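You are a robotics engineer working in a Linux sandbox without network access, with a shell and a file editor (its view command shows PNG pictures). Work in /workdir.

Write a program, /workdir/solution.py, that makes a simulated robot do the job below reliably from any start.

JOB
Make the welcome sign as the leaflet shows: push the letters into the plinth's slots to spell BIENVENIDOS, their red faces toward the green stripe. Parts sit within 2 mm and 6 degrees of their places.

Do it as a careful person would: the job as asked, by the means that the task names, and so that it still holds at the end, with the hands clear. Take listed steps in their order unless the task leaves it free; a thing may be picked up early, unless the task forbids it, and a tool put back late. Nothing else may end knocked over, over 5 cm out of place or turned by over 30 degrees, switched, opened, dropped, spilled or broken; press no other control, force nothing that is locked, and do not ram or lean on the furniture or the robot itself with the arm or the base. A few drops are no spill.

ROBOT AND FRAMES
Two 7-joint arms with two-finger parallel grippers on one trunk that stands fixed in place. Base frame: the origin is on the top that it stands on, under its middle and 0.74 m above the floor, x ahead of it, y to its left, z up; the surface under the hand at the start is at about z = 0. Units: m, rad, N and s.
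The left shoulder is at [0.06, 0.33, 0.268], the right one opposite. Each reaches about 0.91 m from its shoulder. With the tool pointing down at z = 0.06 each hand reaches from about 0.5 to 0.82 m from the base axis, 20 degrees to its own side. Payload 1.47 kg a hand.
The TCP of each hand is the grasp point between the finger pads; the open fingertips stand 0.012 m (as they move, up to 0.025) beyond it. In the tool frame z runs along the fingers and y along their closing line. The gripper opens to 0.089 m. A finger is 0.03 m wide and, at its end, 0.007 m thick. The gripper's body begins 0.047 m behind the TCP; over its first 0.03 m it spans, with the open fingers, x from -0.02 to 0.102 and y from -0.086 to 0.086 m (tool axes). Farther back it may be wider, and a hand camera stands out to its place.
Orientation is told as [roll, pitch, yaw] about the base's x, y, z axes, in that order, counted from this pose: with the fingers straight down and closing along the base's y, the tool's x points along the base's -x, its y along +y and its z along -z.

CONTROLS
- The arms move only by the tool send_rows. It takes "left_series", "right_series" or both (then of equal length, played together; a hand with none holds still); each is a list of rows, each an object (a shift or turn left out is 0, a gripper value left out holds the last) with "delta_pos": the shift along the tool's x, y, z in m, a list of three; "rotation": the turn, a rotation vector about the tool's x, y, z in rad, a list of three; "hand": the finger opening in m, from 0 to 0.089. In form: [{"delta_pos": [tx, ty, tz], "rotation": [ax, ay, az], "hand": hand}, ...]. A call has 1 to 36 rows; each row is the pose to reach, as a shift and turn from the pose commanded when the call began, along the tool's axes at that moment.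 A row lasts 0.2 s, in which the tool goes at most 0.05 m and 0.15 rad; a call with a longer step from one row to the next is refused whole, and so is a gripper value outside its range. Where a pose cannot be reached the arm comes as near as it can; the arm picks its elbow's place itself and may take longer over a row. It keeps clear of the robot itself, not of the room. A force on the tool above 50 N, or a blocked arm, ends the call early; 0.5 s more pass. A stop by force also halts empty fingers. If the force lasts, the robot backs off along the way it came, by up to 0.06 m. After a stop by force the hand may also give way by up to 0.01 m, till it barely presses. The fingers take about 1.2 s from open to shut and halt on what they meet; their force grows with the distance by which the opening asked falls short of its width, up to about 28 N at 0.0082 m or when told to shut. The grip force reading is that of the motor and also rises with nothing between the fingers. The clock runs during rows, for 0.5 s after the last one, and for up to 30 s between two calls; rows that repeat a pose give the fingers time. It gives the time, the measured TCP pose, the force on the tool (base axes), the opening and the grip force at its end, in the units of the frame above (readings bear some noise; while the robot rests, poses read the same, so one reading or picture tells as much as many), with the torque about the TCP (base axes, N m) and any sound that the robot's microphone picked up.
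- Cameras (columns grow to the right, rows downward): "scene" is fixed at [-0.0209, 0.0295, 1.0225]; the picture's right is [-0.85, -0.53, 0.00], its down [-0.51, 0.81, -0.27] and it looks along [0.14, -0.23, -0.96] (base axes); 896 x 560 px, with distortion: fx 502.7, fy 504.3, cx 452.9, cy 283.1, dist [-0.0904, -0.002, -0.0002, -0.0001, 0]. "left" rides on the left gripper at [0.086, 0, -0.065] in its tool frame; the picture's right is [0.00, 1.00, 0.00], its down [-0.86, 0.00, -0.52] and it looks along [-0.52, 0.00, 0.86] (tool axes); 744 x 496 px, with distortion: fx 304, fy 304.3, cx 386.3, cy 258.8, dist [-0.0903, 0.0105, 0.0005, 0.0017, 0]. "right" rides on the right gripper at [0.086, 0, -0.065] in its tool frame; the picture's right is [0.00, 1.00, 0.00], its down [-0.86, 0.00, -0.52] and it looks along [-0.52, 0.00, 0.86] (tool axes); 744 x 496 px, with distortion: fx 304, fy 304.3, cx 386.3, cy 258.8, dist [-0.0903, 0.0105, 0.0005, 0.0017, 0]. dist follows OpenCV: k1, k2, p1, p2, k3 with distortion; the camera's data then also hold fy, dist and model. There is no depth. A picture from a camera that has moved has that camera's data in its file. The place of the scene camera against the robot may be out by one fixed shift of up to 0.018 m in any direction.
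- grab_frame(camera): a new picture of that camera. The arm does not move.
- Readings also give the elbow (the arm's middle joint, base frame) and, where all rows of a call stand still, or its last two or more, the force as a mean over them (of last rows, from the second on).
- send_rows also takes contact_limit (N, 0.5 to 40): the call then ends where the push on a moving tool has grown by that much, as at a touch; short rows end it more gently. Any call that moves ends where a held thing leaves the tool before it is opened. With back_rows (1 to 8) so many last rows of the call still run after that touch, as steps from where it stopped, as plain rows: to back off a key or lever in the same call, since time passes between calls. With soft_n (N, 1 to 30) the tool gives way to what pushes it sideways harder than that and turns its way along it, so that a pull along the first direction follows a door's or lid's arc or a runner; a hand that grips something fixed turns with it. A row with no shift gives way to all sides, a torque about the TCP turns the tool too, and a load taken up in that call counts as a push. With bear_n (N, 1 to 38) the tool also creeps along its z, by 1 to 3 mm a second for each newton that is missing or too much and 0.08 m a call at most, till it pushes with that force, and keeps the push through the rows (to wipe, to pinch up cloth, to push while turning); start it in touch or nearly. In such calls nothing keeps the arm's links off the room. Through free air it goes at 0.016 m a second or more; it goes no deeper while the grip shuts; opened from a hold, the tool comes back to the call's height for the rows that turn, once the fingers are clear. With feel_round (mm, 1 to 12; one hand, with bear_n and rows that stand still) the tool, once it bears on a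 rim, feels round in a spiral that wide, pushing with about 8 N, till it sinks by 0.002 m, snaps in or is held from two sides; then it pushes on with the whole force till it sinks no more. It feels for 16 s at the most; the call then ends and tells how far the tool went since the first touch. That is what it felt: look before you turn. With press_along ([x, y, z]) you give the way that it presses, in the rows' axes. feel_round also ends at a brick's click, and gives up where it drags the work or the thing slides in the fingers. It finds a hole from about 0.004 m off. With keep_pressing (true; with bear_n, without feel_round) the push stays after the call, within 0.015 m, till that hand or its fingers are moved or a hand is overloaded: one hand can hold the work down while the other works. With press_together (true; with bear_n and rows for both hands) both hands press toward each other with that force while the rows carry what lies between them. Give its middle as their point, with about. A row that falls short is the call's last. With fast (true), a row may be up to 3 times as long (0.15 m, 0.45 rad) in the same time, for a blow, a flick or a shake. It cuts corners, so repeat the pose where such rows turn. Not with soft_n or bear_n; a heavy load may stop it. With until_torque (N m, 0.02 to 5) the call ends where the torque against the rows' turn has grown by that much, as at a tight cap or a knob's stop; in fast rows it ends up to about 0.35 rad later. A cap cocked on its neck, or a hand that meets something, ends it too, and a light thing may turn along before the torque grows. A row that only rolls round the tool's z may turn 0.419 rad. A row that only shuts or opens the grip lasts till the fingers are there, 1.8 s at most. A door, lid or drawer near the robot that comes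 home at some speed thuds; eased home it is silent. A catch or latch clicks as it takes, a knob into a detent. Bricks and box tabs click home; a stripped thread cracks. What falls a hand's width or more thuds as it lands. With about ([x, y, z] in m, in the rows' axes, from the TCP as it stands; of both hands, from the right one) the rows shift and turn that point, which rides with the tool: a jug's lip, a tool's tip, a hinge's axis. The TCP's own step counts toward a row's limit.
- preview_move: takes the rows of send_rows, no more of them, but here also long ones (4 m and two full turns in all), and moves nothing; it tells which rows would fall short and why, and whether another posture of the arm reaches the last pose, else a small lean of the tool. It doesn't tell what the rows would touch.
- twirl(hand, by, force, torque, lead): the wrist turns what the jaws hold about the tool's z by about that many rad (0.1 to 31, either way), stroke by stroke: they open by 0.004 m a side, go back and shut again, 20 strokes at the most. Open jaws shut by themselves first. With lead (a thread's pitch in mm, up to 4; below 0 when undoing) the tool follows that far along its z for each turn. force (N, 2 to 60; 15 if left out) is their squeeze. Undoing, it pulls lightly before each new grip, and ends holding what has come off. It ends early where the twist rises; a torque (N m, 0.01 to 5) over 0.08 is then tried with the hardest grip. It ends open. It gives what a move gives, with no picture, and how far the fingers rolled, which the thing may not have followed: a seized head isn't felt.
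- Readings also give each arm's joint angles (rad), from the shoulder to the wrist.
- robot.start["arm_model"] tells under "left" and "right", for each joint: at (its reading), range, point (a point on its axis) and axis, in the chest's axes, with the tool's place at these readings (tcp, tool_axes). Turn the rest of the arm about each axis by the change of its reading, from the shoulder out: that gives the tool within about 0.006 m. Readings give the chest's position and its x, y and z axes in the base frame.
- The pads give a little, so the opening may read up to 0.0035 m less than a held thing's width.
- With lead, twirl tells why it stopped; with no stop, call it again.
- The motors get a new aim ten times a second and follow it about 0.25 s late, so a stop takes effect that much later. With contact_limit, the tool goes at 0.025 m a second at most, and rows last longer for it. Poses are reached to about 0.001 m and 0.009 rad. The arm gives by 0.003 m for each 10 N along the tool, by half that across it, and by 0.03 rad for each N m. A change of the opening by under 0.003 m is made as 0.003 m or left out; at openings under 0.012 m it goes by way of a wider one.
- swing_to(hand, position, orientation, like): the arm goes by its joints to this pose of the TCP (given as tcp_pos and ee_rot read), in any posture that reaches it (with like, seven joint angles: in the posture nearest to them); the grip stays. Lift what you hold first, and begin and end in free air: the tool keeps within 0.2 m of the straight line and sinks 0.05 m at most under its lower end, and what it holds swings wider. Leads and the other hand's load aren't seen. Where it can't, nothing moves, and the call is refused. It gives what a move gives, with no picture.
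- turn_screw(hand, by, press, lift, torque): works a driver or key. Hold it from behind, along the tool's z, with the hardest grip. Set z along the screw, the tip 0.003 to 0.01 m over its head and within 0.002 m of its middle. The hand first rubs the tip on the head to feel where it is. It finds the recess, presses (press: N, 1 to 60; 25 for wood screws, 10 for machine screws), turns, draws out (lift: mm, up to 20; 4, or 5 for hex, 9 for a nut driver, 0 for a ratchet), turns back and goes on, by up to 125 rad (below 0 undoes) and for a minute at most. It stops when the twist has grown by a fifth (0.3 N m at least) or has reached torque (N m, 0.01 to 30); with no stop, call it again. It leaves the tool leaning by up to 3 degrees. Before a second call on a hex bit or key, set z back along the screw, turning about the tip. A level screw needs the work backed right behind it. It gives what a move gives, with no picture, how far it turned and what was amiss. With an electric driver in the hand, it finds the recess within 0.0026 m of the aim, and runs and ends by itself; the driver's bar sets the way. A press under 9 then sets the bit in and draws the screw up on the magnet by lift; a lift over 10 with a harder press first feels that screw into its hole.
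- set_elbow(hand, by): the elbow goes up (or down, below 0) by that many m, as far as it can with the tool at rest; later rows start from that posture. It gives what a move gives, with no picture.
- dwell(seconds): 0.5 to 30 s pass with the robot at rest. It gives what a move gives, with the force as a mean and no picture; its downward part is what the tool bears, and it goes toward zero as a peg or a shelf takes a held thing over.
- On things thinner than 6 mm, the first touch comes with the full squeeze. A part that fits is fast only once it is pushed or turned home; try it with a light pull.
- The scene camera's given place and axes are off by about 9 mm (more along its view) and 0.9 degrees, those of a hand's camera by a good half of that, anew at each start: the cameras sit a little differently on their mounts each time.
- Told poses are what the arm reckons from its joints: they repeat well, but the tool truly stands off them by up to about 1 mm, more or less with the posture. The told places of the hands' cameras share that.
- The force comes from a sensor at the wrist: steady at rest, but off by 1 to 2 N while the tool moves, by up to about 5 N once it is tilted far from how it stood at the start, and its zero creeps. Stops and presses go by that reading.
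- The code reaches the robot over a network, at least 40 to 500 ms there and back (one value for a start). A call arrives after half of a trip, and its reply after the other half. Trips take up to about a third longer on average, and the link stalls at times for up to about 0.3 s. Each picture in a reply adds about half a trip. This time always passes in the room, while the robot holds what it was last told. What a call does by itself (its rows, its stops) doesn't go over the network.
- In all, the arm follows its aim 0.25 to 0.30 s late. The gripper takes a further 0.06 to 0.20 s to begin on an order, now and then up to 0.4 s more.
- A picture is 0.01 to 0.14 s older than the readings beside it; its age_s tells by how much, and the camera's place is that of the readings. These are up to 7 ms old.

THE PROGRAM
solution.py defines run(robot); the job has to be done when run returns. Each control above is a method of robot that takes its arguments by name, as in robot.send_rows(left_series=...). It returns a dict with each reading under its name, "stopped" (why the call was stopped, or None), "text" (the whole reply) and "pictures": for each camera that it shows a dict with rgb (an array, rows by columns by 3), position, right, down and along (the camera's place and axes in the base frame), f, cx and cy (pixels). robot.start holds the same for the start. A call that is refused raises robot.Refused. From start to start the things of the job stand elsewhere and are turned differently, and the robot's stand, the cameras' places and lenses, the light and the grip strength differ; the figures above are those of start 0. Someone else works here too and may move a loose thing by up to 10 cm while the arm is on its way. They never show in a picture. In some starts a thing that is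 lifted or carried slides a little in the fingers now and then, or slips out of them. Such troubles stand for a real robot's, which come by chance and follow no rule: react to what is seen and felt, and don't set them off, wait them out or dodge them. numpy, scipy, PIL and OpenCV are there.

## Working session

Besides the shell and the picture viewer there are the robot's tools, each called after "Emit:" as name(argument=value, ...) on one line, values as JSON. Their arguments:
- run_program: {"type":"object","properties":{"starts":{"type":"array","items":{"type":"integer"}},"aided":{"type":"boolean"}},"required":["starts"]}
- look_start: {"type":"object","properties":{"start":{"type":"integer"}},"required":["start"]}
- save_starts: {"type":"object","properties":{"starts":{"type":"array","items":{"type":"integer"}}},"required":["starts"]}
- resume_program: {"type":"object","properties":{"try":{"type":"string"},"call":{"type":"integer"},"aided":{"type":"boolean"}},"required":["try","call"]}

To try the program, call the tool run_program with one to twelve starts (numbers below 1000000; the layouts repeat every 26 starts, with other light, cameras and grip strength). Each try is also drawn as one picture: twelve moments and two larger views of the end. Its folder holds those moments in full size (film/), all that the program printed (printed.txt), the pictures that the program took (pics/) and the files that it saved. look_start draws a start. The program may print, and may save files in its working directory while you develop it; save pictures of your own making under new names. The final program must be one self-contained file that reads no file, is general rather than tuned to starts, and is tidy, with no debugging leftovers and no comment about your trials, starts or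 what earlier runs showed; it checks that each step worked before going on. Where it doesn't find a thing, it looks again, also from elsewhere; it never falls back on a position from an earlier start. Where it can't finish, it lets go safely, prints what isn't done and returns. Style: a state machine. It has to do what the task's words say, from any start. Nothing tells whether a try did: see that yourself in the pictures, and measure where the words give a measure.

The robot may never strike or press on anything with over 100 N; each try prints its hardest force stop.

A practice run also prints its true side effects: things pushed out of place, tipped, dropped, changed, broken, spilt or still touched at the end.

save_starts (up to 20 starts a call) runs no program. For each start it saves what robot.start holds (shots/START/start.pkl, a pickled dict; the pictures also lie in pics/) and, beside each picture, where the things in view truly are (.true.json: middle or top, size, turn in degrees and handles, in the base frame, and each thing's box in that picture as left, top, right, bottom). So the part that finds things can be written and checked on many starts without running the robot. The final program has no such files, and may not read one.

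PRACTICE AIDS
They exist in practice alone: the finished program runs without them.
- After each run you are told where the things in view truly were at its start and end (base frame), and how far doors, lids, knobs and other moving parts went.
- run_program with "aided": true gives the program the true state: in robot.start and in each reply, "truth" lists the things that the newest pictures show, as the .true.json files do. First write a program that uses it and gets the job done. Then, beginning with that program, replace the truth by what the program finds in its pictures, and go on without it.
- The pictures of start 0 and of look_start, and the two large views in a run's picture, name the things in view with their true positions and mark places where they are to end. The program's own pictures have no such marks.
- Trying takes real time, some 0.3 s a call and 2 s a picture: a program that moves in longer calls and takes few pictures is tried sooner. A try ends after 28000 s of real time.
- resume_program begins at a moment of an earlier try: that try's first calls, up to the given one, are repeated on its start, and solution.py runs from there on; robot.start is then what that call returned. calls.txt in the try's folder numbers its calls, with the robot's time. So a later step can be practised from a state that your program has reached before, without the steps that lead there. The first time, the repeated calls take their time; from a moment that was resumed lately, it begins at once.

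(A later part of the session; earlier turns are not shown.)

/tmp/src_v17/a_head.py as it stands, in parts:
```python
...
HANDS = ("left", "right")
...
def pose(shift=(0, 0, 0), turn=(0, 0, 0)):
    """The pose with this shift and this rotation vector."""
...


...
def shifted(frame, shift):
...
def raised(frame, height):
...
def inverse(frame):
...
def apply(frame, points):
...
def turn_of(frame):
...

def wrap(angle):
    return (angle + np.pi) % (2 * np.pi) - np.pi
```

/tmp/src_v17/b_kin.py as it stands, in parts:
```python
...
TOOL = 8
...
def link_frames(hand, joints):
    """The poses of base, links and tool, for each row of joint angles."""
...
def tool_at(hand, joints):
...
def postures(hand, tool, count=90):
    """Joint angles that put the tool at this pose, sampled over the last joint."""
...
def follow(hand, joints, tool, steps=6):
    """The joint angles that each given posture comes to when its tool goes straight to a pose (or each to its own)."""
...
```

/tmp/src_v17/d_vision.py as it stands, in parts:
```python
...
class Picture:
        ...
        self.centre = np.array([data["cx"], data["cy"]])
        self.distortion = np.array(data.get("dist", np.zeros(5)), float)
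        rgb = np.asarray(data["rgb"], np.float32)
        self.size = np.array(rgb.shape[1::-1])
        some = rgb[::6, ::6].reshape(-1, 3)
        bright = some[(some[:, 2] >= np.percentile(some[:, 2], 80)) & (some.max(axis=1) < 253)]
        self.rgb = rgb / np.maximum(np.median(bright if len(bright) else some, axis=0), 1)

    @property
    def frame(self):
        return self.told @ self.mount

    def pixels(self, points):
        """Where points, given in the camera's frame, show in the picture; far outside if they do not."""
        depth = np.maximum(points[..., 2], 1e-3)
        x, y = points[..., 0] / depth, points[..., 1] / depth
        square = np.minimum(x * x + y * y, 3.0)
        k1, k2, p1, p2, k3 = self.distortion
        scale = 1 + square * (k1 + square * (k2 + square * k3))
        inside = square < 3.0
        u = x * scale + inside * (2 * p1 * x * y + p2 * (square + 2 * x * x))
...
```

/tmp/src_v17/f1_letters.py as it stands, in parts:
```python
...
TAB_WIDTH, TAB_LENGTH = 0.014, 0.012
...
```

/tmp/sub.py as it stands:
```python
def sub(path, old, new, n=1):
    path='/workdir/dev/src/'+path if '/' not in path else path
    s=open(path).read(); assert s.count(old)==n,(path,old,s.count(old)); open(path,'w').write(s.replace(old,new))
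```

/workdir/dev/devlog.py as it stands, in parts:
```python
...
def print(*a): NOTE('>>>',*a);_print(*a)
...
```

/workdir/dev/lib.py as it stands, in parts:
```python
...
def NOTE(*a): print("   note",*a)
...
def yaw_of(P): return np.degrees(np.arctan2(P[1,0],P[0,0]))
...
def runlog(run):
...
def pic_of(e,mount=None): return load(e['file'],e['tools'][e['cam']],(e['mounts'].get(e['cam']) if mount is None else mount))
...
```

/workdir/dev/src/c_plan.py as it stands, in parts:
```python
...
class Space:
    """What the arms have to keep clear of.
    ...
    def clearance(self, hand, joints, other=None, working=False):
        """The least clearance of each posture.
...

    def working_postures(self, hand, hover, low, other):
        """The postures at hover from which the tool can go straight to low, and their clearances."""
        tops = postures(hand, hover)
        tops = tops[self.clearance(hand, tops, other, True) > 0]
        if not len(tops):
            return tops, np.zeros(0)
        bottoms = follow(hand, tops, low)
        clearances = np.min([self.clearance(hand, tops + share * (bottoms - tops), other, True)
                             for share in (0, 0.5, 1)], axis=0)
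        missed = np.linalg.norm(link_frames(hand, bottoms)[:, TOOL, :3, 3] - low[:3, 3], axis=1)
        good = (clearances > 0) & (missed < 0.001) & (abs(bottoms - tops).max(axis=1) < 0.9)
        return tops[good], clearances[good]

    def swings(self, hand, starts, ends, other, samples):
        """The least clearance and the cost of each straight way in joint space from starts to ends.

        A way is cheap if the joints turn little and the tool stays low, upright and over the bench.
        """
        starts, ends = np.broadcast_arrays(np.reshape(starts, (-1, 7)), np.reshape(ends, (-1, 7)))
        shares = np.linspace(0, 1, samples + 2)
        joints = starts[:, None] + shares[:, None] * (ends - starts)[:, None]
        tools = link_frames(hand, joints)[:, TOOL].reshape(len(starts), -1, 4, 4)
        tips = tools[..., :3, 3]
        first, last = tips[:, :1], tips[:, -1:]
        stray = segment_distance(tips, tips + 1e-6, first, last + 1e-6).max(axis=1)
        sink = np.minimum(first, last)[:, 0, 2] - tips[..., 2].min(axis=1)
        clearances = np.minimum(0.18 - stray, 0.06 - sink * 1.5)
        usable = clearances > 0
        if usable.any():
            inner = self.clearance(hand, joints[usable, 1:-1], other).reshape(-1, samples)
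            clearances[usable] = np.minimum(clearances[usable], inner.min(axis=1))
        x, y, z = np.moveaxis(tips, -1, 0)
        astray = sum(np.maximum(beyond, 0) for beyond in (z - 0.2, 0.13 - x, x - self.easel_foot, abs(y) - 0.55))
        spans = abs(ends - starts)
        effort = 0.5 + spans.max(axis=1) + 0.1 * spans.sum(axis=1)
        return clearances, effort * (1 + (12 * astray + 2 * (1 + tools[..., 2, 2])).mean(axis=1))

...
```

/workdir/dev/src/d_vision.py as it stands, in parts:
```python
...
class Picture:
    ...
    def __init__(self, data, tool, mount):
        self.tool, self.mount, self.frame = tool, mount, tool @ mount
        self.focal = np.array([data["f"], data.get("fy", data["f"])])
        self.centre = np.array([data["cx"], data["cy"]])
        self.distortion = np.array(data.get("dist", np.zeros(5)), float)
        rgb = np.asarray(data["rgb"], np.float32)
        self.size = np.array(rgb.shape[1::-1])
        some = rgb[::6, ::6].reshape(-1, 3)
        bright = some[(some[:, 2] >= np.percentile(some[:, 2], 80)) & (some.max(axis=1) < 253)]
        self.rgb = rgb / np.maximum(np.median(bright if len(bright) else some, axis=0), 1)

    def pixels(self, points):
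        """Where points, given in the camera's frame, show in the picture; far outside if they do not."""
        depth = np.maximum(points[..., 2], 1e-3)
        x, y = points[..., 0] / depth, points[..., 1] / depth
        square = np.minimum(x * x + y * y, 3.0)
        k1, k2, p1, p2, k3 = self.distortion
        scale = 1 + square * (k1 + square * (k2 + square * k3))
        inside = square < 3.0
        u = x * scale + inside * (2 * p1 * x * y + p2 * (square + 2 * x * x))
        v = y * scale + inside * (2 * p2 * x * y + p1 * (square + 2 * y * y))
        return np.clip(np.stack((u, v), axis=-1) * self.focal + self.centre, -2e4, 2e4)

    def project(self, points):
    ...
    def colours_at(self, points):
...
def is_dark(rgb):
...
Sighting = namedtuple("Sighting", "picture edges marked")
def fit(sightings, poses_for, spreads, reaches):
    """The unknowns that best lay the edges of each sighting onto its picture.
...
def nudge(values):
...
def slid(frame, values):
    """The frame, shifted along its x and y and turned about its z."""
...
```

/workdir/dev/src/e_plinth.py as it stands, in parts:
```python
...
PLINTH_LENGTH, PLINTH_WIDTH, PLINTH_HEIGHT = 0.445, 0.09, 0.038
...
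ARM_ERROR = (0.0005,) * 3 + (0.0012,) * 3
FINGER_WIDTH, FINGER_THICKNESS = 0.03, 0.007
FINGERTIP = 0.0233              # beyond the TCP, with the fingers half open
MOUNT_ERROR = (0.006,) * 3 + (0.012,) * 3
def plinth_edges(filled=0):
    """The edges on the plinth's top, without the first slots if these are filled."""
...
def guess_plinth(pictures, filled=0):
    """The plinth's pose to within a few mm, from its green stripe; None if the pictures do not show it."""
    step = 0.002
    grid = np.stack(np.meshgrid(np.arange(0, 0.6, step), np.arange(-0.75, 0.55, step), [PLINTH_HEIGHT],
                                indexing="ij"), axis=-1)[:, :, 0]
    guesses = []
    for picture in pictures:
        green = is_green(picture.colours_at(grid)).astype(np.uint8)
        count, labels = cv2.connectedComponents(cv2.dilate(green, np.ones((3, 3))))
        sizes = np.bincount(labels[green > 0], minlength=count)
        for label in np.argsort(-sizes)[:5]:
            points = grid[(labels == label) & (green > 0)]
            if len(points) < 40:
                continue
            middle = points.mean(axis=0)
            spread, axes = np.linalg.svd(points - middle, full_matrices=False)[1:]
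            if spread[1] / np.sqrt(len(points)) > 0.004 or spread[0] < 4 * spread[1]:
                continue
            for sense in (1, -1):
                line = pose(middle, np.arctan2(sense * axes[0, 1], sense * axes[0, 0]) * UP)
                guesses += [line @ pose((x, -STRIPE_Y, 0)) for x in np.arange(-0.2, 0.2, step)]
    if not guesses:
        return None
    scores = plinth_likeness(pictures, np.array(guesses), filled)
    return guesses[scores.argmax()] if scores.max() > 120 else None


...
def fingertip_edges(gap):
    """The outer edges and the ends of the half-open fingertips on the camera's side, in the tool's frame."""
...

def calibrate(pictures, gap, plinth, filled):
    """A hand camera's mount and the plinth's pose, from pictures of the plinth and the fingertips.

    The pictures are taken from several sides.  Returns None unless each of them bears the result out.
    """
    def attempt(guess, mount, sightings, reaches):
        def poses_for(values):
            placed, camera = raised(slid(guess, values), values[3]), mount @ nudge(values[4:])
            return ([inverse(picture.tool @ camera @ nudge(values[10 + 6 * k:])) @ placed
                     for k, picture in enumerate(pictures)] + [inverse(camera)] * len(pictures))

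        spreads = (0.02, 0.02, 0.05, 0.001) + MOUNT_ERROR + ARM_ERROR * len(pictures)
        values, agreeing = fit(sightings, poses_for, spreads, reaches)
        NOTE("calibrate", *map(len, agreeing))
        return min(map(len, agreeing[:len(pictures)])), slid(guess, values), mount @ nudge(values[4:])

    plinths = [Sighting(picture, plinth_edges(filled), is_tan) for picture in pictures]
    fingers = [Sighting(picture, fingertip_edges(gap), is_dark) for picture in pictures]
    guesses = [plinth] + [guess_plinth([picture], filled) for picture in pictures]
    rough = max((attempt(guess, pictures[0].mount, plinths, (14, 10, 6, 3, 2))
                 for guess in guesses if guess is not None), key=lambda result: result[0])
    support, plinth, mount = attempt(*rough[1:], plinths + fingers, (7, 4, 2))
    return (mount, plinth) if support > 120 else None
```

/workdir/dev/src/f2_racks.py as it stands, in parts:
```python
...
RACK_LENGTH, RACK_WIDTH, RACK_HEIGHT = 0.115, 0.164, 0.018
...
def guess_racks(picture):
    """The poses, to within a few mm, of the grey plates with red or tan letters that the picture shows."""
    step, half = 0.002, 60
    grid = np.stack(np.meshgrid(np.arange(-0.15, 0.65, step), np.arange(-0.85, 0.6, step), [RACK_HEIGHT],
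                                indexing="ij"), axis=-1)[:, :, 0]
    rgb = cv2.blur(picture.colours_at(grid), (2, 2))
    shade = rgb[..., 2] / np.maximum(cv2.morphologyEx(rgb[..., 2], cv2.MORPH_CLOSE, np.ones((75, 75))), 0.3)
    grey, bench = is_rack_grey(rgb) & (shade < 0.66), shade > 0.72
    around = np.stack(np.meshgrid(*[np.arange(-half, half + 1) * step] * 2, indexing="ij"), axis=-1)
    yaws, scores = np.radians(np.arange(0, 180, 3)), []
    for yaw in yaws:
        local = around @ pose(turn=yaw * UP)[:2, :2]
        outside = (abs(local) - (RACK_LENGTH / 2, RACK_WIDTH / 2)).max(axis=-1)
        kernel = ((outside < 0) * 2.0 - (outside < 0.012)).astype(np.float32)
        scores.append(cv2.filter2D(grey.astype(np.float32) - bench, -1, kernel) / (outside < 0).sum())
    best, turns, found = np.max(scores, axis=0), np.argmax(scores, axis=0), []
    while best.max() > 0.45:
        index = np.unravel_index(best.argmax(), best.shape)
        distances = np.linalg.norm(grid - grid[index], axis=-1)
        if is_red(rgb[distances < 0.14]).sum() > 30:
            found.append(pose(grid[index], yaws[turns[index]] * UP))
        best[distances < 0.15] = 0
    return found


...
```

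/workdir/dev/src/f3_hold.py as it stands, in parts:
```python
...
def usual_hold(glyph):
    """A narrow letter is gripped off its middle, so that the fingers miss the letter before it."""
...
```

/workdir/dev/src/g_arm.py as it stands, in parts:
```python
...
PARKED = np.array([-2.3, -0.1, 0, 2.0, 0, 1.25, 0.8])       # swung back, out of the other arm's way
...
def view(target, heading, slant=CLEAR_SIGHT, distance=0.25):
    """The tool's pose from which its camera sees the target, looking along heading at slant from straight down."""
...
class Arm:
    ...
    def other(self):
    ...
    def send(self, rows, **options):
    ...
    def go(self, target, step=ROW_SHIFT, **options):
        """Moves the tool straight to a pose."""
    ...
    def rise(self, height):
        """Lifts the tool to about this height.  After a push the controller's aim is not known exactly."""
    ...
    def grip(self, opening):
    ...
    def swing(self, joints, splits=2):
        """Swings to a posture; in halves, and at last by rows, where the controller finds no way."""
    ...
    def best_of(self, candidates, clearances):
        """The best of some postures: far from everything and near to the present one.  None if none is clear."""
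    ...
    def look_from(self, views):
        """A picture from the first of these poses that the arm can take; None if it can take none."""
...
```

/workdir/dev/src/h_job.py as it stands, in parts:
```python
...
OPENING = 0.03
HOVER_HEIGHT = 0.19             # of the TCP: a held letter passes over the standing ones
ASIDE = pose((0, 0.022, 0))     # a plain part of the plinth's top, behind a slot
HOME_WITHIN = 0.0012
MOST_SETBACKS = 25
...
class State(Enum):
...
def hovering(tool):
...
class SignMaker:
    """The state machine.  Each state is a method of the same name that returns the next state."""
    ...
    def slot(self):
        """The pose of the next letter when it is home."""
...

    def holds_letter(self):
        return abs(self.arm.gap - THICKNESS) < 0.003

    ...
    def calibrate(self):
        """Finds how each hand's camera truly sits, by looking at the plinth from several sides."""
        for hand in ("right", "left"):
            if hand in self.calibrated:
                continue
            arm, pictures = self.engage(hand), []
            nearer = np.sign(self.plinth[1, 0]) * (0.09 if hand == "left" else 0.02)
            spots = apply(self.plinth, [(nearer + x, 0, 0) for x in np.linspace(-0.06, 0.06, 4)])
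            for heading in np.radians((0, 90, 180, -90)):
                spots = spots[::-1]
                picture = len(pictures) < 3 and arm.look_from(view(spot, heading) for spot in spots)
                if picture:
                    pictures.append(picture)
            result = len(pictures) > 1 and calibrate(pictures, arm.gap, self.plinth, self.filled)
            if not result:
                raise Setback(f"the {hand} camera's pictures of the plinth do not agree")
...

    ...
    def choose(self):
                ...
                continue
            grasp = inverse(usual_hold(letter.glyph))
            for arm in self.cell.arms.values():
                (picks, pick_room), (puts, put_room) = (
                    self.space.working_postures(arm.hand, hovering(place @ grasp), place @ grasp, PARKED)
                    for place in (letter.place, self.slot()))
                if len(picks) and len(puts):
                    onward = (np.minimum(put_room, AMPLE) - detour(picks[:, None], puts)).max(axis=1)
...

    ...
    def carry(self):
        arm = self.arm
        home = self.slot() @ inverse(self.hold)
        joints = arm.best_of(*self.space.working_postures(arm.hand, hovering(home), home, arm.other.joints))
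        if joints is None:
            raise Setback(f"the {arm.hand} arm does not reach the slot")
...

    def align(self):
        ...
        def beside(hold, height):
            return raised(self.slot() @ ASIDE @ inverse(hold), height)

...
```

View /workdir/dev/m1.png

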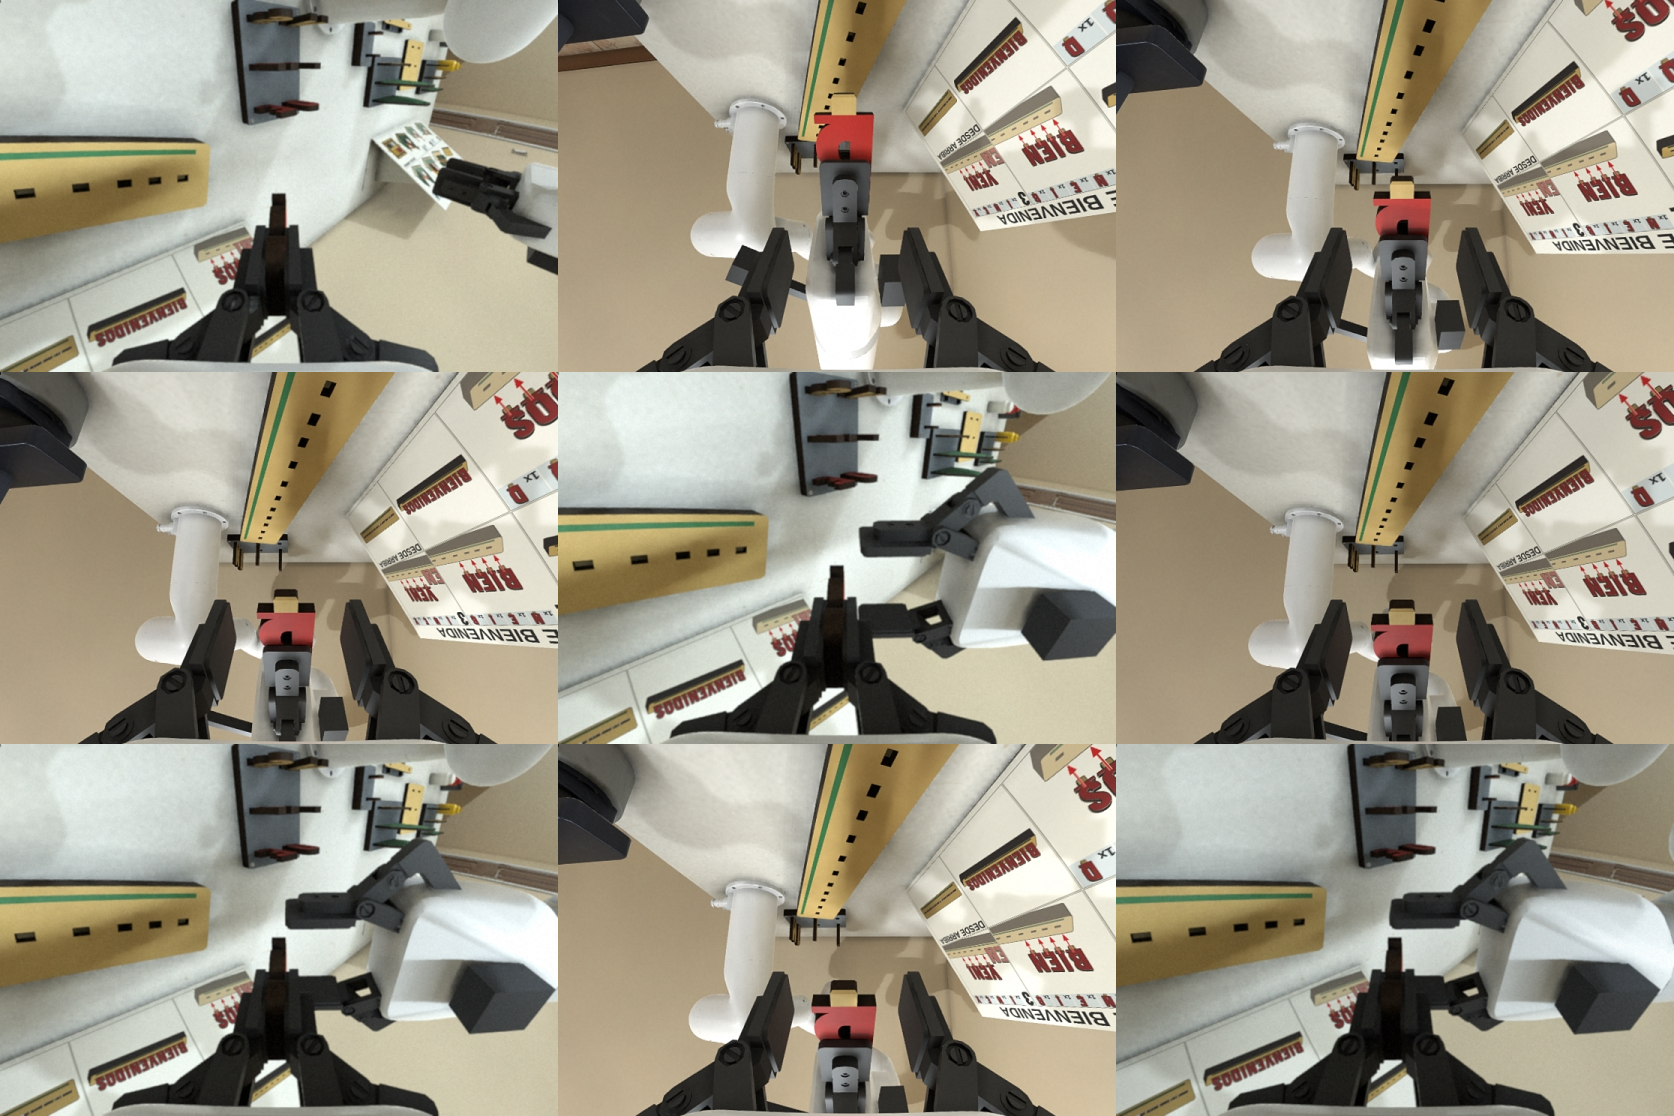

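```bash
cd /workdir/dev; cat > /tmp/e3.py <<'E'
exec(open('/tmp/sub.py').read())
s=open('/workdir/dev/src/c_plan.py').read()
a=s.index('    def working_postures');b=s.index('    def swings')
s=s[:a]+'''    def working_postures(self, hand, way, other):
        """The postures from which the tool can go straight from pose to pose of a way, and their clearances."""
        firsts = lasts = postures(hand, way[0])
        clearances = self.clearance(hand, firsts, other, True) if len(firsts) else np.zeros(0)
        for tool in way[1:]:
            firsts, lasts, clearances = (column[clearances > 0] for column in (firsts, lasts, clearances))
            if not len(firsts):
                break
            reached = follow(hand, lasts, tool)
            missed = np.linalg.norm(link_frames(hand, reached)[:, TOOL, :3, 3] - tool[:3, 3], axis=1)
            for joints in ((lasts + reached) / 2, reached):
                clearances = np.minimum(clearances, self.clearance(hand, joints, other, True))
            clearances[(missed > 0.001) | (abs(reached - lasts).max(axis=1) > 0.9)] = 0
            lasts = reached
        return firsts[clearances > 0], clearances[clearances > 0]

'''+s[b:]
open('/workdir/dev/src/c_plan.py','w').write(s)
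sub('h_job.py','''ASIDE = pose((0, 0.022, 0))     # a plain part of the plinth's top, behind a slot
''','''ASIDE = 0.022                   # the plinth's top is plain this far from the slots
''')
sub('h_job.py','''    def holds_letter(self):''','''    def beside_slot(self, height):
        """The pose of the next letter this high over its slot, and off it on the side away from the robot."""
        return self.slot() @ pose((0, ASIDE * np.sign(self.plinth[0, 1]), height))

    def putting_postures(self, hand, hold):
        aside, home = self.beside_slot(TAB_LENGTH) @ inverse(hold), self.slot() @ inverse(hold)
        return self.space.working_postures(hand, (hovering(aside), aside, home, hovering(home)), PARKED)

    def holds_letter(self):''')
sub('h_job.py','''            grasp = inverse(usual_hold(letter.glyph))
            for arm in self.cell.arms.values():
                (picks, pick_room), (puts, put_room) = (
                    self.space.working_postures(arm.hand, hovering(place @ grasp), place @ grasp, PARKED)
                    for place in (letter.place, self.slot()))
''','''            hold = usual_hold(letter.glyph)
            grasp = letter.place @ inverse(hold)
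            for arm in self.cell.arms.values():
                picks, pick_room = self.space.working_postures(arm.hand, (hovering(grasp), grasp), PARKED)
                puts, put_room = self.putting_postures(arm.hand, hold)
''')
sub('h_job.py','''        home = self.slot() @ inverse(self.hold)
        joints = arm.best_of(*self.space.working_postures(arm.hand, hovering(home), home, arm.other.joints))
''','''        joints = arm.best_of(*self.putting_postures(arm.hand, self.hold))
''')
sub('h_job.py','''            return raised(self.slot() @ ASIDE @ inverse(hold), height)''','''            return self.beside_slot(height) @ inverse(hold)''')
sub('e_plinth.py','''    guesses = [plinth] + [guess_plinth([picture], filled) for picture in pictures]
    rough = max((attempt(guess, pictures[0].mount, plinths, (14, 10, 6, 3, 2))
                 for guess in guesses if guess is not None), key=lambda result: result[0])
''','''    starts = []
    for picture in pictures:
        guess = guess_plinth([picture], filled)
        for shift in np.array([(0, 0, 0), (1, 1, 0), (1, -1, 0), (-1, 1, 0), (-1, -1, 0)]) * 0.007:
            starts.append((shifted(plinth if guess is None else guess, picture.tool[:3, :3] @ shift),
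                           shifted(picture.mount, shift)))
    rough = max((attempt(*start, plinths, (12, 8, 4, 2)) for start in starts), key=lambda result: result[0])
''')
sub('e_plinth.py','''        NOTE("calibrate", *map(len, agreeing))
''','')
sub('e_plinth.py','''    return (mount, plinth) if support > 120 else None''','''    NOTE("calibrate", support)
    return (mount, plinth) if support > 160 else None''')
E
python3 /tmp/e3.py; cat > /tmp/t33.py <<'E'
exec(open('/workdir/dev/lib.py').read())
log=runlog('018_start15')
e=[e for e in log if e['n']==134][0];S=Space();S.easel_foot=e['job']['easel']
print('clearance at stop',S.clearance('right',e['joints']['right'],PARKED,True))
rng=np.random.default_rng(0)
for run in ('018_start15','018_start9','018_start18'):
  log=runlog(run)
  for h in HANDS:
    es=[e for e in log if e['control']=='grab_frame' and e['cam']==h and abs(e['tools'][h][2,2]+1)<1e-3 and e['gaps'][h]>0.02 and e['tools'][h][2,3]<0.25][:3]
    M=log[-1]['mounts'][h]
    for k in range(3):
        m0=es[0]['mounts'][h] if k==0 and es[0]['mounts'][h] is not None else M@nudge(rng.normal(0,1,6)*MOUNT_ERROR)
        t=time.time();r=calibrate([pic_of(e,m0) for e in es],es[0]['gaps'][h],es[0]['job']['plinth'],0)
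        print(run,h,(inverse(M)@m0)[:3,3]*1000,r and (inverse(M)@r[0])[:3,3]*1000,round(time.time()-t,1))
E
python3 /tmp/t33.py | paste - - | cut -c1-200
```

```text
clearance at stop [0.0031]	   note calibrate 339
018_start15 left [-1.2427 -3.8445  4.6374] [-0.0024  0.0008 -0.0016] 0.9	   note calibrate 339
018_start15 left [ 0.7544 -0.7926  3.8425] [ 0.0043  0.0026 -0.002 ] 0.9	   note calibrate 339
018_start15 left [ 7.824   5.6825 -4.2224] [-0.      0.0013 -0.0023] 0.9	   note calibrate 316
018_start15 right [-13.9502  -1.3127  -7.4755] [-0.118   0.1669  0.0228] 0.9	   note calibrate 364
018_start15 right [ 2.4698  6.2551 -0.7712] [ 0.035   0.07   -0.0037] 0.9	   note calibrate 364
018_start15 right [ 5.4208  0.5641 -4.461 ] [ 0.0334  0.0675 -0.0033] 0.9	   note calibrate 232
018_start9 left [0.6009 5.6897 2.4117] [ 0.0007  0.0001 -0.0013] 0.9	   note calibrate 231
018_start9 left [-6.0577 -1.2551 -0.9554] [ 0.0236  0.0012 -0.0032] 0.9	   note calibrate 232
018_start9 left [-3.923  -0.7777  4.7039] [ 0.0736  0.0047 -0.0051] 0.9	   note calibrate 304
018_start9 right [8.0753 4.6879 1.5867] [ 0.0115 -0.0058 -0.0056] 0.9	   note calibrate 107
018_start9 right [10.8098  7.8906  2.1443] None 0.9	   note calibrate 304
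018_start9 right [-7.7302  2.3707  2.5792] [-0.0243 -0.0056 -0.0057] 0.9	   note calibrate 226
018_start18 left [ 2.6505 -4.3652  3.5124] [ 0.0005 -0.0009 -0.0006] 0.9	   note calibrate 226
018_start18 left [-2.6186 -7.0188 10.4362] [-0.0181  0.0043  0.0052] 0.9	   note calibrate 102
018_start18 left [9.5008 7.9222 3.8001] None 0.9	   note calibrate 241
018_start18 right [ 6.0238 -3.7074 10.9321] [ 0.0427 -0.0014  0.0034] 0.9	   note calibrate 103
018_start18 right [ 0.2943 12.0144  1.1311] None 0.9	   note calibrate 241
018_start18 right [-7.6661  3.7825  3.487 ] [0.0569 0.007  0.0049] 0.9	
```

```bash
cd /workdir/dev; cat > /tmp/e4.py <<'E'
exec(open('/tmp/sub.py').read())
sub('d_vision.py','''        self.tool, self.mount, self.frame = tool, mount, tool @ mount
''','''        self.tool, self.mount = tool, mount
''')
sub('d_vision.py','''    def pixels(self, points):''','''    @property
    def frame(self):
        return self.tool @ self.mount

    def pixels(self, points):''')
sub('a_head.py','''def wrap(angle):''','''def lattice(*axes):
    """All combinations of the values along each axis, as an array of points."""
    return np.stack(np.meshgrid(*axes, indexing="ij"), axis=-1)


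def wrap(angle):''')
sub('e_plinth.py','''np.stack(np.meshgrid(np.arange(0, 0.6, step), np.arange(-0.75, 0.55, step), [PLINTH_HEIGHT],
                                indexing="ij"), axis=-1)[:, :, 0]''','''lattice(np.arange(0, 0.6, step), np.arange(-0.75, 0.55, step), [PLINTH_HEIGHT])[:, :, 0]''')
sub('f2_racks.py','''np.stack(np.meshgrid(np.arange(-0.15, 0.65, step), np.arange(-0.85, 0.6, step), [RACK_HEIGHT],
                                indexing="ij"), axis=-1)[:, :, 0]''','''lattice(np.arange(-0.15, 0.65, step), np.arange(-0.85, 0.6, step), [RACK_HEIGHT])[:, :, 0]''')
sub('f2_racks.py','''np.stack(np.meshgrid(*[np.arange(-half, half + 1) * step] * 2, indexing="ij"), axis=-1)''','''lattice(*[np.arange(-half, half + 1) * step] * 2)''')
s=open('/workdir/dev/src/e_plinth.py').read()
s=s[:s.index('def calibrate(')]+'''def guess_mount(pictures, gap):
    """The camera's mount to within a few mm, from where the pictures show the dark fingertips."""
    edges = fingertip_edges(gap)
    shifts = lattice(*[np.arange(-0.021, 0.022, 0.0015)] * 3).reshape(-1, 1, 3)
    contrast = np.zeros(len(shifts))
    for picture in pictures:
        for side in (-1, 1):
            points = apply(picture.tool, edges.points + side * 0.001 * edges.across - shifts)
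            contrast -= side * is_dark(picture.colours_at(points)).sum(axis=1)
    return shifted(pictures[0].mount, shifts[contrast >= contrast.max() - 1].mean(axis=(0, 1)))


def calibrate(pictures, gap, plinth, filled):
    """A hand camera's mount and the plinth's pose, from pictures of the plinth and the fingertips.

    The pictures are taken from several sides.  Returns None unless each of them bears the result out.
    """
    mount = guess_mount(pictures, gap)
    for picture in pictures:
        picture.mount = mount
    sightings = ([Sighting(picture, plinth_edges(filled), is_tan) for picture in pictures]
                 + [Sighting(picture, fingertip_edges(gap), is_dark) for picture in pictures])

    def attempt(guess):
        def poses_for(values):
            placed, camera = raised(slid(guess, values), values[3]), mount @ nudge(values[4:])
            return ([inverse(picture.tool @ camera @ nudge(values[10 + 6 * k:])) @ placed
                     for k, picture in enumerate(pictures)] + [inverse(camera)] * len(pictures))

        spreads = (0.02, 0.02, 0.05, 0.001) + MOUNT_ERROR + ARM_ERROR * len(pictures)
        values, agreeing = fit(sightings, poses_for, spreads, (10, 7, 4, 2, 2))
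        return min(map(len, agreeing[:len(pictures)])), mount @ nudge(values[4:]), slid(guess, values)

    guesses = [plinth, guess_plinth(pictures, filled)] + [guess_plinth([picture], filled) for picture in pictures]
    support, *result = max((attempt(guess) for guess in guesses if guess is not None), key=lambda tried: tried[0])
    NOTE("calibrate", support)
    return result if support > 160 else None


'''
open('/workdir/dev/src/e_plinth.py','w').write(s)
E
python3 /tmp/e4.py; sed -i 's/rng.normal(0,1,6)\*MOUNT_ERROR/rng.normal(0,1.3,6)*MOUNT_ERROR/; s/^print(.clearance.*//' /tmp/t33.py; sed -i "s/('018_start15','018_start9','018_start18')/('018_start15','018_start9','018_start18','018_start2','018_start20')/; s/(inverse(M)@m0)\[:3,3\]\*1000,r and (inverse(M)@r\[0\])\[:3,3\]\*1000/((inverse(M)@m0)[:3,3]*1000).round(),r and ((inverse(M)@r[0])[:3,3]*1000).round(1)/" /tmp/t33.py; python3 /tmp/t33.py | paste - - | cut -c1-200
```

```text
   note calibrate 338	018_start15 left [-1. -4.  5.] [ 0. -0. -0.] 1.6
   note calibrate 339	018_start15 left [ 1. -1.  5.] [0. 0. 0.] 1.3
   note calibrate 338	018_start15 left [10.  7. -5.] [ 0.  -0.1 -0. ] 1.3
   note calibrate 364	018_start15 right [-18.  -2. -10.] [0. 0. 0.] 1.3
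   note calibrate 364	018_start15 right [ 3.  8. -1.] [0.1 0.1 0. ] 1.3
   note calibrate 364	018_start15 right [ 7.  1. -6.] [ 0.1  0.  -0. ] 1.3
   note calibrate 232	018_start9 left [1. 6. 2.] [-0.1 -0.   0. ] 1.4
   note calibrate 232	018_start9 left [-8. -2. -1.] [0. 0. 0.] 1.4
   note calibrate 232	018_start9 left [-5. -1.  6.] [ 0.3  0.1 -0. ] 1.4
   note calibrate 104	018_start9 right [10.  6.  2.] None 1.3
   note calibrate 304	018_start9 right [14. 10.  3.] [ 0.1 -0.1 -0. ] 1.4
   note calibrate 304	018_start9 right [-10.   3.   3.] [0.1 0.  0. ] 1.4
   note calibrate 226	018_start18 left [ 3. -4.  4.] [ 0. -0.  0.] 1.4
   note calibrate 226	018_start18 left [-3. -9. 14.] [-0.1 -0.   0. ] 1.3
   note calibrate 226	018_start18 left [12. 10.  5.] [ 0.1 -0.1 -0. ] 1.3
   note calibrate 241	018_start18 right [ 8. -5. 14.] [ 0.1 -0.   0. ] 1.3
   note calibrate 241	018_start18 right [ 0. 16.  1.] [-0. -0. -0.] 1.3
   note calibrate 241	018_start18 right [-10.   5.   5.] [0.2 0.1 0. ] 1.3
   note calibrate 365	018_start2 left [2. 7. 2.] [0. 0. 0.] 1.3
   note calibrate 365	018_start2 left [-2. 12. -3.] [ 0.1 -0.  -0. ] 1.3
   note calibrate 365	018_start2 left [  1.  -5. -10.] [ 0.  -0.1 -0. ] 1.4
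   note calibrate 424	018_start2 right [ 4.  7. -7.] [-0.  0.  0.] 1.4
   note calibrate 424	018_start2 right [-1. -8.  7.] [ 0.1 -0.  -0. ] 1.4
   note calibrate 424	018_start2 right [-18.   3.  -5.] [-0.  0.  0.] 1.4
   note calibrate 224	018_start20 left [-6.  3. -6.] [-0.1 -0.  -0. ] 1.4
   note calibrate 224	018_start20 left [ 5. -6. 11.] [0.1 0.1 0. ] 1.3
   note calibrate 224	018_start20 left [6. 7. 1.] [-0.  -0.1 -0. ] 1.4
   note calibrate 302	018_start20 right [-11.   2.  -4.] [ 0.1 -0.  -0. ] 1.4
   note calibrate 302	018_start20 right [ 3. 10. -0.] [-0.   0.1  0. ] 1.3
   note calibrate 302	018_start20 right [-18.  10.   3.] [0. 0. 0.] 1.3
```

```bash
cd /workdir/dev; cat > /tmp/t34.py <<'E'
exec(open('/workdir/dev/lib.py').read())
rng=np.random.default_rng(0)
for k in range(9): m=rng.normal(0,1.3,6)
log=runlog('018_start9');h='right'
es=[e for e in log if e['control']=='grab_frame' and e['cam']==h and abs(e['tools'][h][2,2]+1)<1e-3 and e['gaps'][h]>0.02 and e['tools'][h][2,3]<0.25][:3]
M=log[-1]['mounts'][h];m0=es[0]['mounts'][h]
print(m0 is None)
rng=np.random.default_rng(0)
for k in range(8):
    v=rng.normal(0,1.3,6)*MOUNT_ERROR
    if k<5: continue
    m0=M@nudge(v);ps=[pic_of(e,m0) for e in es];g=guess_mount(ps,es[0]['gaps'][h])
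    print(v*1000,(inverse(M)@g)[:3,3]*1000)
    for p in ps: p.mount=g
    print([(guess_plinth([p])[:2,3],round(yaw_of(guess_plinth([p])),1)) for p in ps],log[-1]['job']['plinth'][:2,3])
E
python3 /tmp/t34.py
```

```text
True
[-7.875  -1.6316 -1.242   8.4372  3.3487  5.5438] [-0.4009  0.9634  0.387 ]
[(array([ 0.226 , -0.1527]), np.float64(-89.6)), (array([ 0.2252, -0.1578]), np.float64(-89.3)), (array([ 0.2281, -0.1569]), np.float64(-89.5))] [ 0.2262 -0.1552]
[ -5.0999  -1.011    6.115   23.2975 -19.6414  23.6172] [ 2.4292  2.5128 -2.2752]
[(array([ 0.2235, -0.155 ]), np.float64(-91.1)), (array([ 0.2236, -0.1623]), np.float64(-91.2)), (array([ 0.2322, -0.1515]), np.float64(-90.8))] [ 0.2262 -0.1552]
[10.4978  6.0942  2.0628 -4.8972 22.7451 30.58  ] [-1.4561 -0.6605  1.371 ]
[(array([ 0.229, -0.146]), np.float64(-90.3)), (array([ 0.219, -0.154]), np.float64(-90.0)), (array([ 0.2266, -0.1629]), np.float64(-90.9))] [ 0.2262 -0.1552]
```

```bash
cd /workdir/dev; cat > /tmp/e5.py <<'E'
exec(open('/tmp/sub.py').read())
s=open('/workdir/dev/src/e_plinth.py').read()
s=s[:s.index('def calibrate(')]+'''def calibrate(pictures, gap, filled):
    """A hand camera's mount and the plinth's pose, from pictures of the plinth and the fingertips.

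    The pictures are taken from several sides.  Returns None unless each of them bears the result out.
    """
    sightings = ([Sighting(picture, plinth_edges(filled), is_tan) for picture in pictures]
                 + [Sighting(picture, fingertip_edges(gap), is_dark) for picture in pictures])

    def attempt(mount):
        for picture in pictures:
            picture.mount = mount
        guess = guess_plinth(pictures, filled)
        if guess is None:
            return 0, None, None

        def poses_for(values):
            placed, camera = raised(slid(guess, values), values[3]), mount @ nudge(values[4:])
            return ([inverse(picture.tool @ camera @ nudge(values[10 + 6 * k:])) @ placed
                     for k, picture in enumerate(pictures)] + [inverse(camera)] * len(pictures))

        spreads = (0.02, 0.02, 0.05, 0.001) + MOUNT_ERROR + ARM_ERROR * len(pictures)
        values, agreeing = fit(sightings, poses_for, spreads, (10, 7, 4, 2, 2))
        return min(map(len, agreeing[:len(pictures)])), mount @ nudge(values[4:]), slid(guess, values)

    rough, tips = guess_mount(pictures, gap), pose((FINGER_WIDTH / 2, 0, FINGERTIP))
    tilts = lattice((0, -0.025, 0.025), (0, -0.025, 0.025), [0]).reshape(-1, 3)
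    support, *result = max((attempt(tips @ pose(turn=tilt) @ inverse(tips) @ rough) for tilt in tilts),
                           key=lambda tried: tried[0])
    NOTE("calibrate", support)
    return result if support > 160 else None


'''
open('/workdir/dev/src/e_plinth.py','w').write(s)
sub('h_job.py','calibrate(pictures, arm.gap, self.plinth, self.filled)','calibrate(pictures, arm.gap, self.filled)')
sub('/tmp/t33.py',"es[0]['job']['plinth'],0)","0)")
sub('/tmp/t33.py',"rng.normal(0,1.3,6)*MOUNT_ERROR","rng.normal(0,1.3,6)*MOUNT_ERROR*(1,1,1,1.3,1.3,1.3)")
E
python3 /tmp/e5.py; python3 /tmp/t33.py | paste - - | cut -c1-200 | awk '{print $3,$NF}' | tr '\n' ';'
cat > exp6.py <<'E'
_rng=np.random.default_rng(int(_tm.time()))
def _drop(job):
    """Lets the held letter fall somewhere on its way, as a slip would."""
    arm=job.arm
    goal=arm.best_of(*job.putting_postures(arm.hand,job.hold))
    route=[arm.joints]+job.space.route(arm.hand,arm.joints,goal,arm.other.joints)
    if _rng.random()<0.15:
        arm.go(raised(arm.aim,-_rng.uniform(0.03,0.08)))
        arm.send([{"hand":0.016}]);arm.rise(HOVER_HEIGHT);return
    L=np.array([np.linalg.norm(tool_at(arm.hand,a)[:3,3]-tool_at(arm.hand,b)[:3,3])+0.02 for a,b in zip(route,route[1:])])
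    k=_rng.choice(len(L),p=L/L.sum());s=_rng.uniform(0,0.9)
    for via in route[1:k+1]: arm.swing(via)
    q=route[k]+s*(route[k+1]-route[k])
    arm.swing(q)
    q2=q+(route[k+1]-q)*min(1,0.09/(L[k]*(1-s)))
    move=inverse(arm.aim)@tool_at(arm.hand,q2);n=max(3,int(np.ceil(np.linalg.norm(turn_of(move))/0.14)))
    arm.send([{"delta_pos":(move[:3,3]*i/n).tolist(),"rotation":(turn_of(move)*i/n).tolist(),**({"hand":0.016} if i==2 else {})} for i in range(1,n+1)])
    arm.aim=arm.tool
E
cat > exp7.py <<'E'
_carry=SignMaker.carry
def _c(job):
    if _rng.random()<0.35: return _carry(job)
    _drop(job);job.hold=None;job.arm.grip(OPENING)
    return State.SEARCH
def _s(job):
    x,y=job.arm.tool[:2,3];NOTE('SAMPLE',job.letter.glyph.name)
    for heading in (0,2.1,-2.1):
        job.arm.look_from(view((x+dx,y,0),heading+dh,distance=0.29) for dx in (0,0.04,-0.04,0.08) for dh in (0,0.5,-0.5))
    job.filled+=1
    return State.CHOOSE
def _ts(job):
    if job.stock: job.filled+=1;return State.CHOOSE
    return _take(job)
_take=SignMaker.take_stock
SignMaker.carry=_c;SignMaker.search=_s;SignMaker.take_stock=_ts
MOST_SETBACKS=8
E
./build.sh dev/devlog.py dev/exp6.py dev/exp7.py
```

```text
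339 3.1;339 3.1;339 3.1;364 2.9;364 2.9;364 2.9;232 2.8;232 2.9;232 2.8;304 2.8;304 2.9;304 2.9;226 2.9;226 2.8;226 2.8;241 2.8;241 2.9;241 2.9;366 2.9;365 2.9;365 2.9;424 3.0;424 3.0;424 2.9;224 2.9;224 2.9;224 2.9;302 2.9;302 2.9;302 2.9;
```

Emit:
run_program(starts=[15,5,10,24], aided=true)

```text
start 15: the program ran to its end; ended at 729 s after 370 calls; force stops 0; side effects: none; picture: runs/019_start15/film.png
truly, at the start (base frame, m): sign plinth middle [0.206, -0.207, 0.019], turned 89.0 degrees; red letter b middle [0.175, -0.52, 0.043], turned -90.0 degrees; red letter i middle [0.175, 0.21, 0.043], turned -90.0 degrees; red letter e middle [0.235, 0.15, 0.043], turned -90.0 degrees; red letter n middle [0.115, -0.46, 0.043], turned -90.0 degrees; red letter v middle [0.115, 0.21, 0.043], turned -90.0 degrees; red letter e middle [0.235, -0.52, 0.043], turned -90.0 degrees; red letter n middle [0.175, 0.15, 0.043], turned -90.0 degrees; red letter i middle [0.175, -0.46, 0.043], turned -90.0 degrees; red letter d middle [0.115, -0.52, 0.043], turned -90.0 degrees; red letter o middle [0.235, 0.21, 0.043], turned -90.0 degrees; red letter s middle [0.115, 0.15, 0.043], turned -90.0 degrees; leaflet middle [0.409, -0.225, 0.133], turned -98.0 degrees
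truly, at the end (base frame, m): sign plinth middle [0.206, -0.207, 0.019], turned 89.0 degrees; red letter b middle [0.181, -0.413, 0.043], turned 179.0 degrees; red letter i middle [0.12, -0.116, 0.005], turned -153.0 degrees; red letter e middle [0.24, -0.392, 0.054], turned -85.0 degrees; red letter n middle [0.115, -0.459, 0.043], turned -90.0 degrees; red letter v middle [0.205, -0.246, 0.063], turned 89.0 degrees; red letter e middle [0.206, -0.206, 0.063], turned 89.0 degrees; red letter n middle [0.175, 0.15, 0.043], turned -89.0 degrees; red letter i middle [0.215, -0.465, 0.055], turned -161.0 degrees; red letter d middle [0.207, -0.098, 0.063], turned 89.0 degrees; red letter o middle [0.265, 0.368, 0.005], turned -2.0 degrees; red letter s middle [0.117, 0.021, 0.005], turned -52.0 degrees; leaflet middle [0.409, -0.225, 0.133], turned -98.0 degrees; handle bar middle [0.075, 0.62, 0.018], turned -90.0 degrees
CARRY: the right arm was stopped on its way
filled 11 calls 370 clock 727.9

start 5: the program ran to its end; ended at 567 s after 348 calls; force stops 0; side effects: none; picture: runs/019_start5/film.png
truly, at the start (base frame, m): sign plinth middle [0.217, -0.172, 0.019], turned -80.0 degrees; red letter b middle [0.175, -0.52, 0.043], turned -90.0 degrees; red letter i middle [0.175, 0.21, 0.043], turned -90.0 degrees; red letter e middle [0.235, 0.15, 0.043], turned -90.0 degrees; red letter n middle [0.115, -0.46, 0.043], turned -90.0 degrees; red letter v middle [0.115, 0.21, 0.043], turned -90.0 degrees; red letter e middle [0.235, -0.52, 0.043], turned -90.0 degrees; red letter n middle [0.175, 0.15, 0.043], turned -90.0 degrees; red letter i middle [0.175, -0.46, 0.043], turned -90.0 degrees; red letter d middle [0.115, -0.52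, 0.043], turned -90.0 degrees; red letter o middle [0.235, 0.21, 0.043], turned -90.0 degrees; red letter s middle [0.115, 0.15, 0.043], turned -90.0 degrees; leaflet middle [0.512, -0.183, 0.133], turned -87.0 degrees
truly, at the end (base frame, m): sign plinth middle [0.217, -0.172, 0.019], turned -80.0 degrees; red letter b middle [0.341, -0.404, 0.005], turned -78.0 degrees; red letter i middle [0.181, 0.091, 0.005], turned -65.0 degrees; red letter e middle [0.218, -0.046, 0.075], turned -89.0 degrees; red letter n middle [0.224, -0.212, 0.063], turned -80.0 degrees; red letter v middle [0.21, -0.133, 0.063], turned -80.0 degrees; red letter e middle [0.229, -0.131, 0.054], turned 108.0 degrees; red letter n middle [0.229, -0.055, 0.057], turned 83.0 degrees; red letter i middle [0.238, -0.355, 0.075], turned -89.0 degrees; red letter d middle [0.257, -0.276, 0.075], turned -81.0 degrees; red letter o middle [0.243, -0.318, 0.063], turned -80.0 degrees; red letter s middle [0.045, -0.178, 0.005], turned 88.0 degrees; leaflet middle [0.512, -0.183, 0.133], turned -87.0 degrees; handle bar middle [0.075, 0.62, 0.018], turned -90.0 degrees
filled 11 calls 348 clock 567.0

start 10: the program ran to its end; ended at 627 s after 363 calls; force stops 0; side effects: none; picture: runs/019_start10/film.png
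truly, at the start (base frame, m): sign plinth middle [0.217, -0.147, 0.019], turned 99.0 degrees; red letter b middle [0.175, -0.52, 0.043], turned -90.0 degrees; red letter i middle [0.175, 0.21, 0.043], turned -90.0 degrees; red letter e middle [0.235, 0.15, 0.043], turned -90.0 degrees; red letter n middle [0.115, -0.46, 0.043], turned -90.0 degrees; red letter v middle [0.115, 0.21, 0.043], turned -90.0 degrees; red letter e middle [0.235, -0.52, 0.043], turned -90.0 degrees; red letter n middle [0.175, 0.15, 0.043], turned -90.0 degrees; red letter i middle [0.175, -0.46, 0.043], turned -90.0 degrees; red letter d middle [0.115, -0.52, 0.043], turned -90.0 degrees; red letter o middle [0.235, 0.21, 0.043], turned -90.0 degrees; red letter s middle [0.115, 0.15, 0.043], turned -90.0 degrees; leaflet middle [0.469, -0.11, 0.133], turned -106.0 degrees
truly, at the end (base frame, m): sign plinth middle [0.217, -0.147, 0.019], turned 99.0 degrees; red letter b middle [0.246, -0.332, 0.063], turned 99.0 degrees; red letter i middle [0.116, -0.023, 0.005], turned 64.0 degrees; red letter e middle [0.236, -0.267, 0.063], turned 99.0 degrees; red letter n middle [0.186, -0.519, 0.023], turned 43.0 degrees; red letter v middle [0.193, -0.181, 0.043], turned -134.0 degrees; red letter e middle [0.326, -0.306, 0.028], turned 9.0 degrees; red letter n middle [0.21, -0.106, 0.063], turned 99.0 degrees; red letter i middle [0.163, -0.361, 0.005], turned 176.0 degrees; red letter d middle [0.394, -0.367, 0.005], turned -97.0 degrees; red letter o middle [0.29, 0.076, 0.037], turned 171.0 degrees; red letter s middle [0.188, 0.038, 0.063], turned 99.0 degrees; leaflet middle [0.469, -0.11, 0.133], turned -106.0 degrees
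CARRY: the right arm was stopped on its way
filled 11 calls 363 clock 626.6

start 24: the program ran to its end; ended at 553 s after 335 calls; force stops 0; side effects: none; picture: runs/019_start24/film.png
truly, at the start (base frame, m): sign plinth middle [0.21, -0.197, 0.019], turned -94.0 degrees; red letter b middle [0.175, -0.52, 0.043], turned -90.0 degrees; red letter i middle [0.175, 0.21, 0.043], turned -90.0 degrees; red letter e middle [0.235, 0.15, 0.043], turned -90.0 degrees; red letter n middle [0.115, -0.46, 0.043], turned -90.0 degrees; red letter v middle [0.115, 0.21, 0.043], turned -90.0 degrees; red letter e middle [0.235, -0.52, 0.043], turned -90.0 degrees; red letter n middle [0.175, 0.15, 0.043], turned -90.0 degrees; red letter i middle [0.175, -0.46, 0.043], turned -90.0 degrees; red letter d middle [0.115, -0.52, 0.043], turned -90.0 degrees; red letter o middle [0.235, 0.21, 0.043], turned -90.0 degrees; red letter s middle [0.115, 0.15, 0.043], turned -90.0 degrees; leaflet middle [0.486, -0.247, 0.133], turned -83.0 degrees
truly, at the end (base frame, m): sign plinth middle [0.21, -0.197, 0.019], turned -94.0 degrees; red letter b middle [0.223, -0.01, 0.063], turned -94.0 degrees; red letter i middle [0.27, 0.094, 0.005], turned -36.0 degrees; red letter e middle [0.245, -0.065, 0.075], turned -94.0 degrees; red letter n middle [0.077, -0.43, 0.016], turned -157.0 degrees; red letter v middle [0.213, -0.158, 0.063], turned -94.0 degrees; red letter e middle [0.21, -0.198, 0.063], turned -94.0 degrees; red letter n middle [0.175, 0.15, 0.043], turned -86.0 degrees; red letter i middle [0.302, -0.35, 0.005], turned -133.0 degrees; red letter d middle [0.202, -0.305, 0.063], turned -94.0 degrees; red letter o middle [0.422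, 0.095, 0.005], turned -105.0 degrees; red letter s middle [0.498, -0.097, 0.008], turned -89.0 degrees; leaflet middle [0.486, -0.247, 0.133], turned -83.0 degrees
filled 11 calls 335 clock 553.2
```

```bash
cd /workdir/dev; cat > /tmp/samples.py <<'E'
exec(open('/workdir/dev/lib.py').read())
def NOTE(*a):pass
def samples(runs):
    out=[]
    for run in runs:
        log=runlog(run);seen={}
        notes=open(f'/workdir/runs/{run}/notes.txt').read().split('SAMPLE ')[1:]
        for part in notes:
            name=part[0];ns=[int(l.split()[0][1:]) for l in part.split('==')[0].split('\n') if ' pic ' in l]
            es=[e for e in log if e['n'] in ns]
            if not es: continue
            at=[e for e in log if e['n']<ns[0] and e['job']['hold'] is not None and 'tools' in e][-1]
            T={}
            for e in es:
                for t in e['reply']['truth']:
                    if 'letter' in t['name']: T[t['name'],tuple(t['centre'])]=t
            new=[t for k,t in T.items() if k[0][-1]==name.lower() and k not in seen and not(abs(t['centre'][2]-0.063)<1e-3 and t['tilt']==0) and not(abs(t['centre'][2]-0.043)<1e-3 and t['tilt']==0 and any(np.linalg.norm(p[:2,3]-t['centre'][:2])<0.004 for g,p in es[0]['job']['stock']))]
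            seen.update(T)
            out.append(dict(run=run,name=name,es=es,truth=new[0] if new else None,all=list(T.values()),at=at['tools'][es[0]['cam']][:3,3]))
    return out
RUNS=('019_start15','019_start5','019_start10','019_start24')
E
cat > /tmp/t35.py <<'E'
exec(open('/tmp/samples.py').read())
S=samples(RUNS);ims=[]
for i,s in enumerate(S):
    t=s['truth'];print(i,s['run'],s['name'],len(s['es']),s['at'].round(2),t and (t['centre'],t['yaw'],t['tilt']))
    c=np.array(t['centre']) if t else s['at']*(1,1,0)
    p=pic_of(s['es'][0]);u,v=p.project(c[None])[0]
    im=cv2.getRectSubPix(p.raw[...,::-1].copy(),(200,200),(float(u),float(v)));im=cv2.resize(im,(260,260));cv2.putText(im,f"{i}{s['name']}",(3,20),0,0.7,(255,0,0),2);ims.append(im)
ims+=[ims[0]*0]*(-len(ims)%7)
cv2.imwrite('/workdir/dev/m1.png',np.vstack([np.hstack(ims[i:i+7]) for i in range(0,len(ims),7)]))
E
python3 /tmp/t35.py
```

```text
Traceback (most recent call last):
  File "/tmp/t35.py", line 2, in <module>
    S=samples(RUNS);ims=[]
  File "<string>", line 10, in samples
KeyError: 'n'
```

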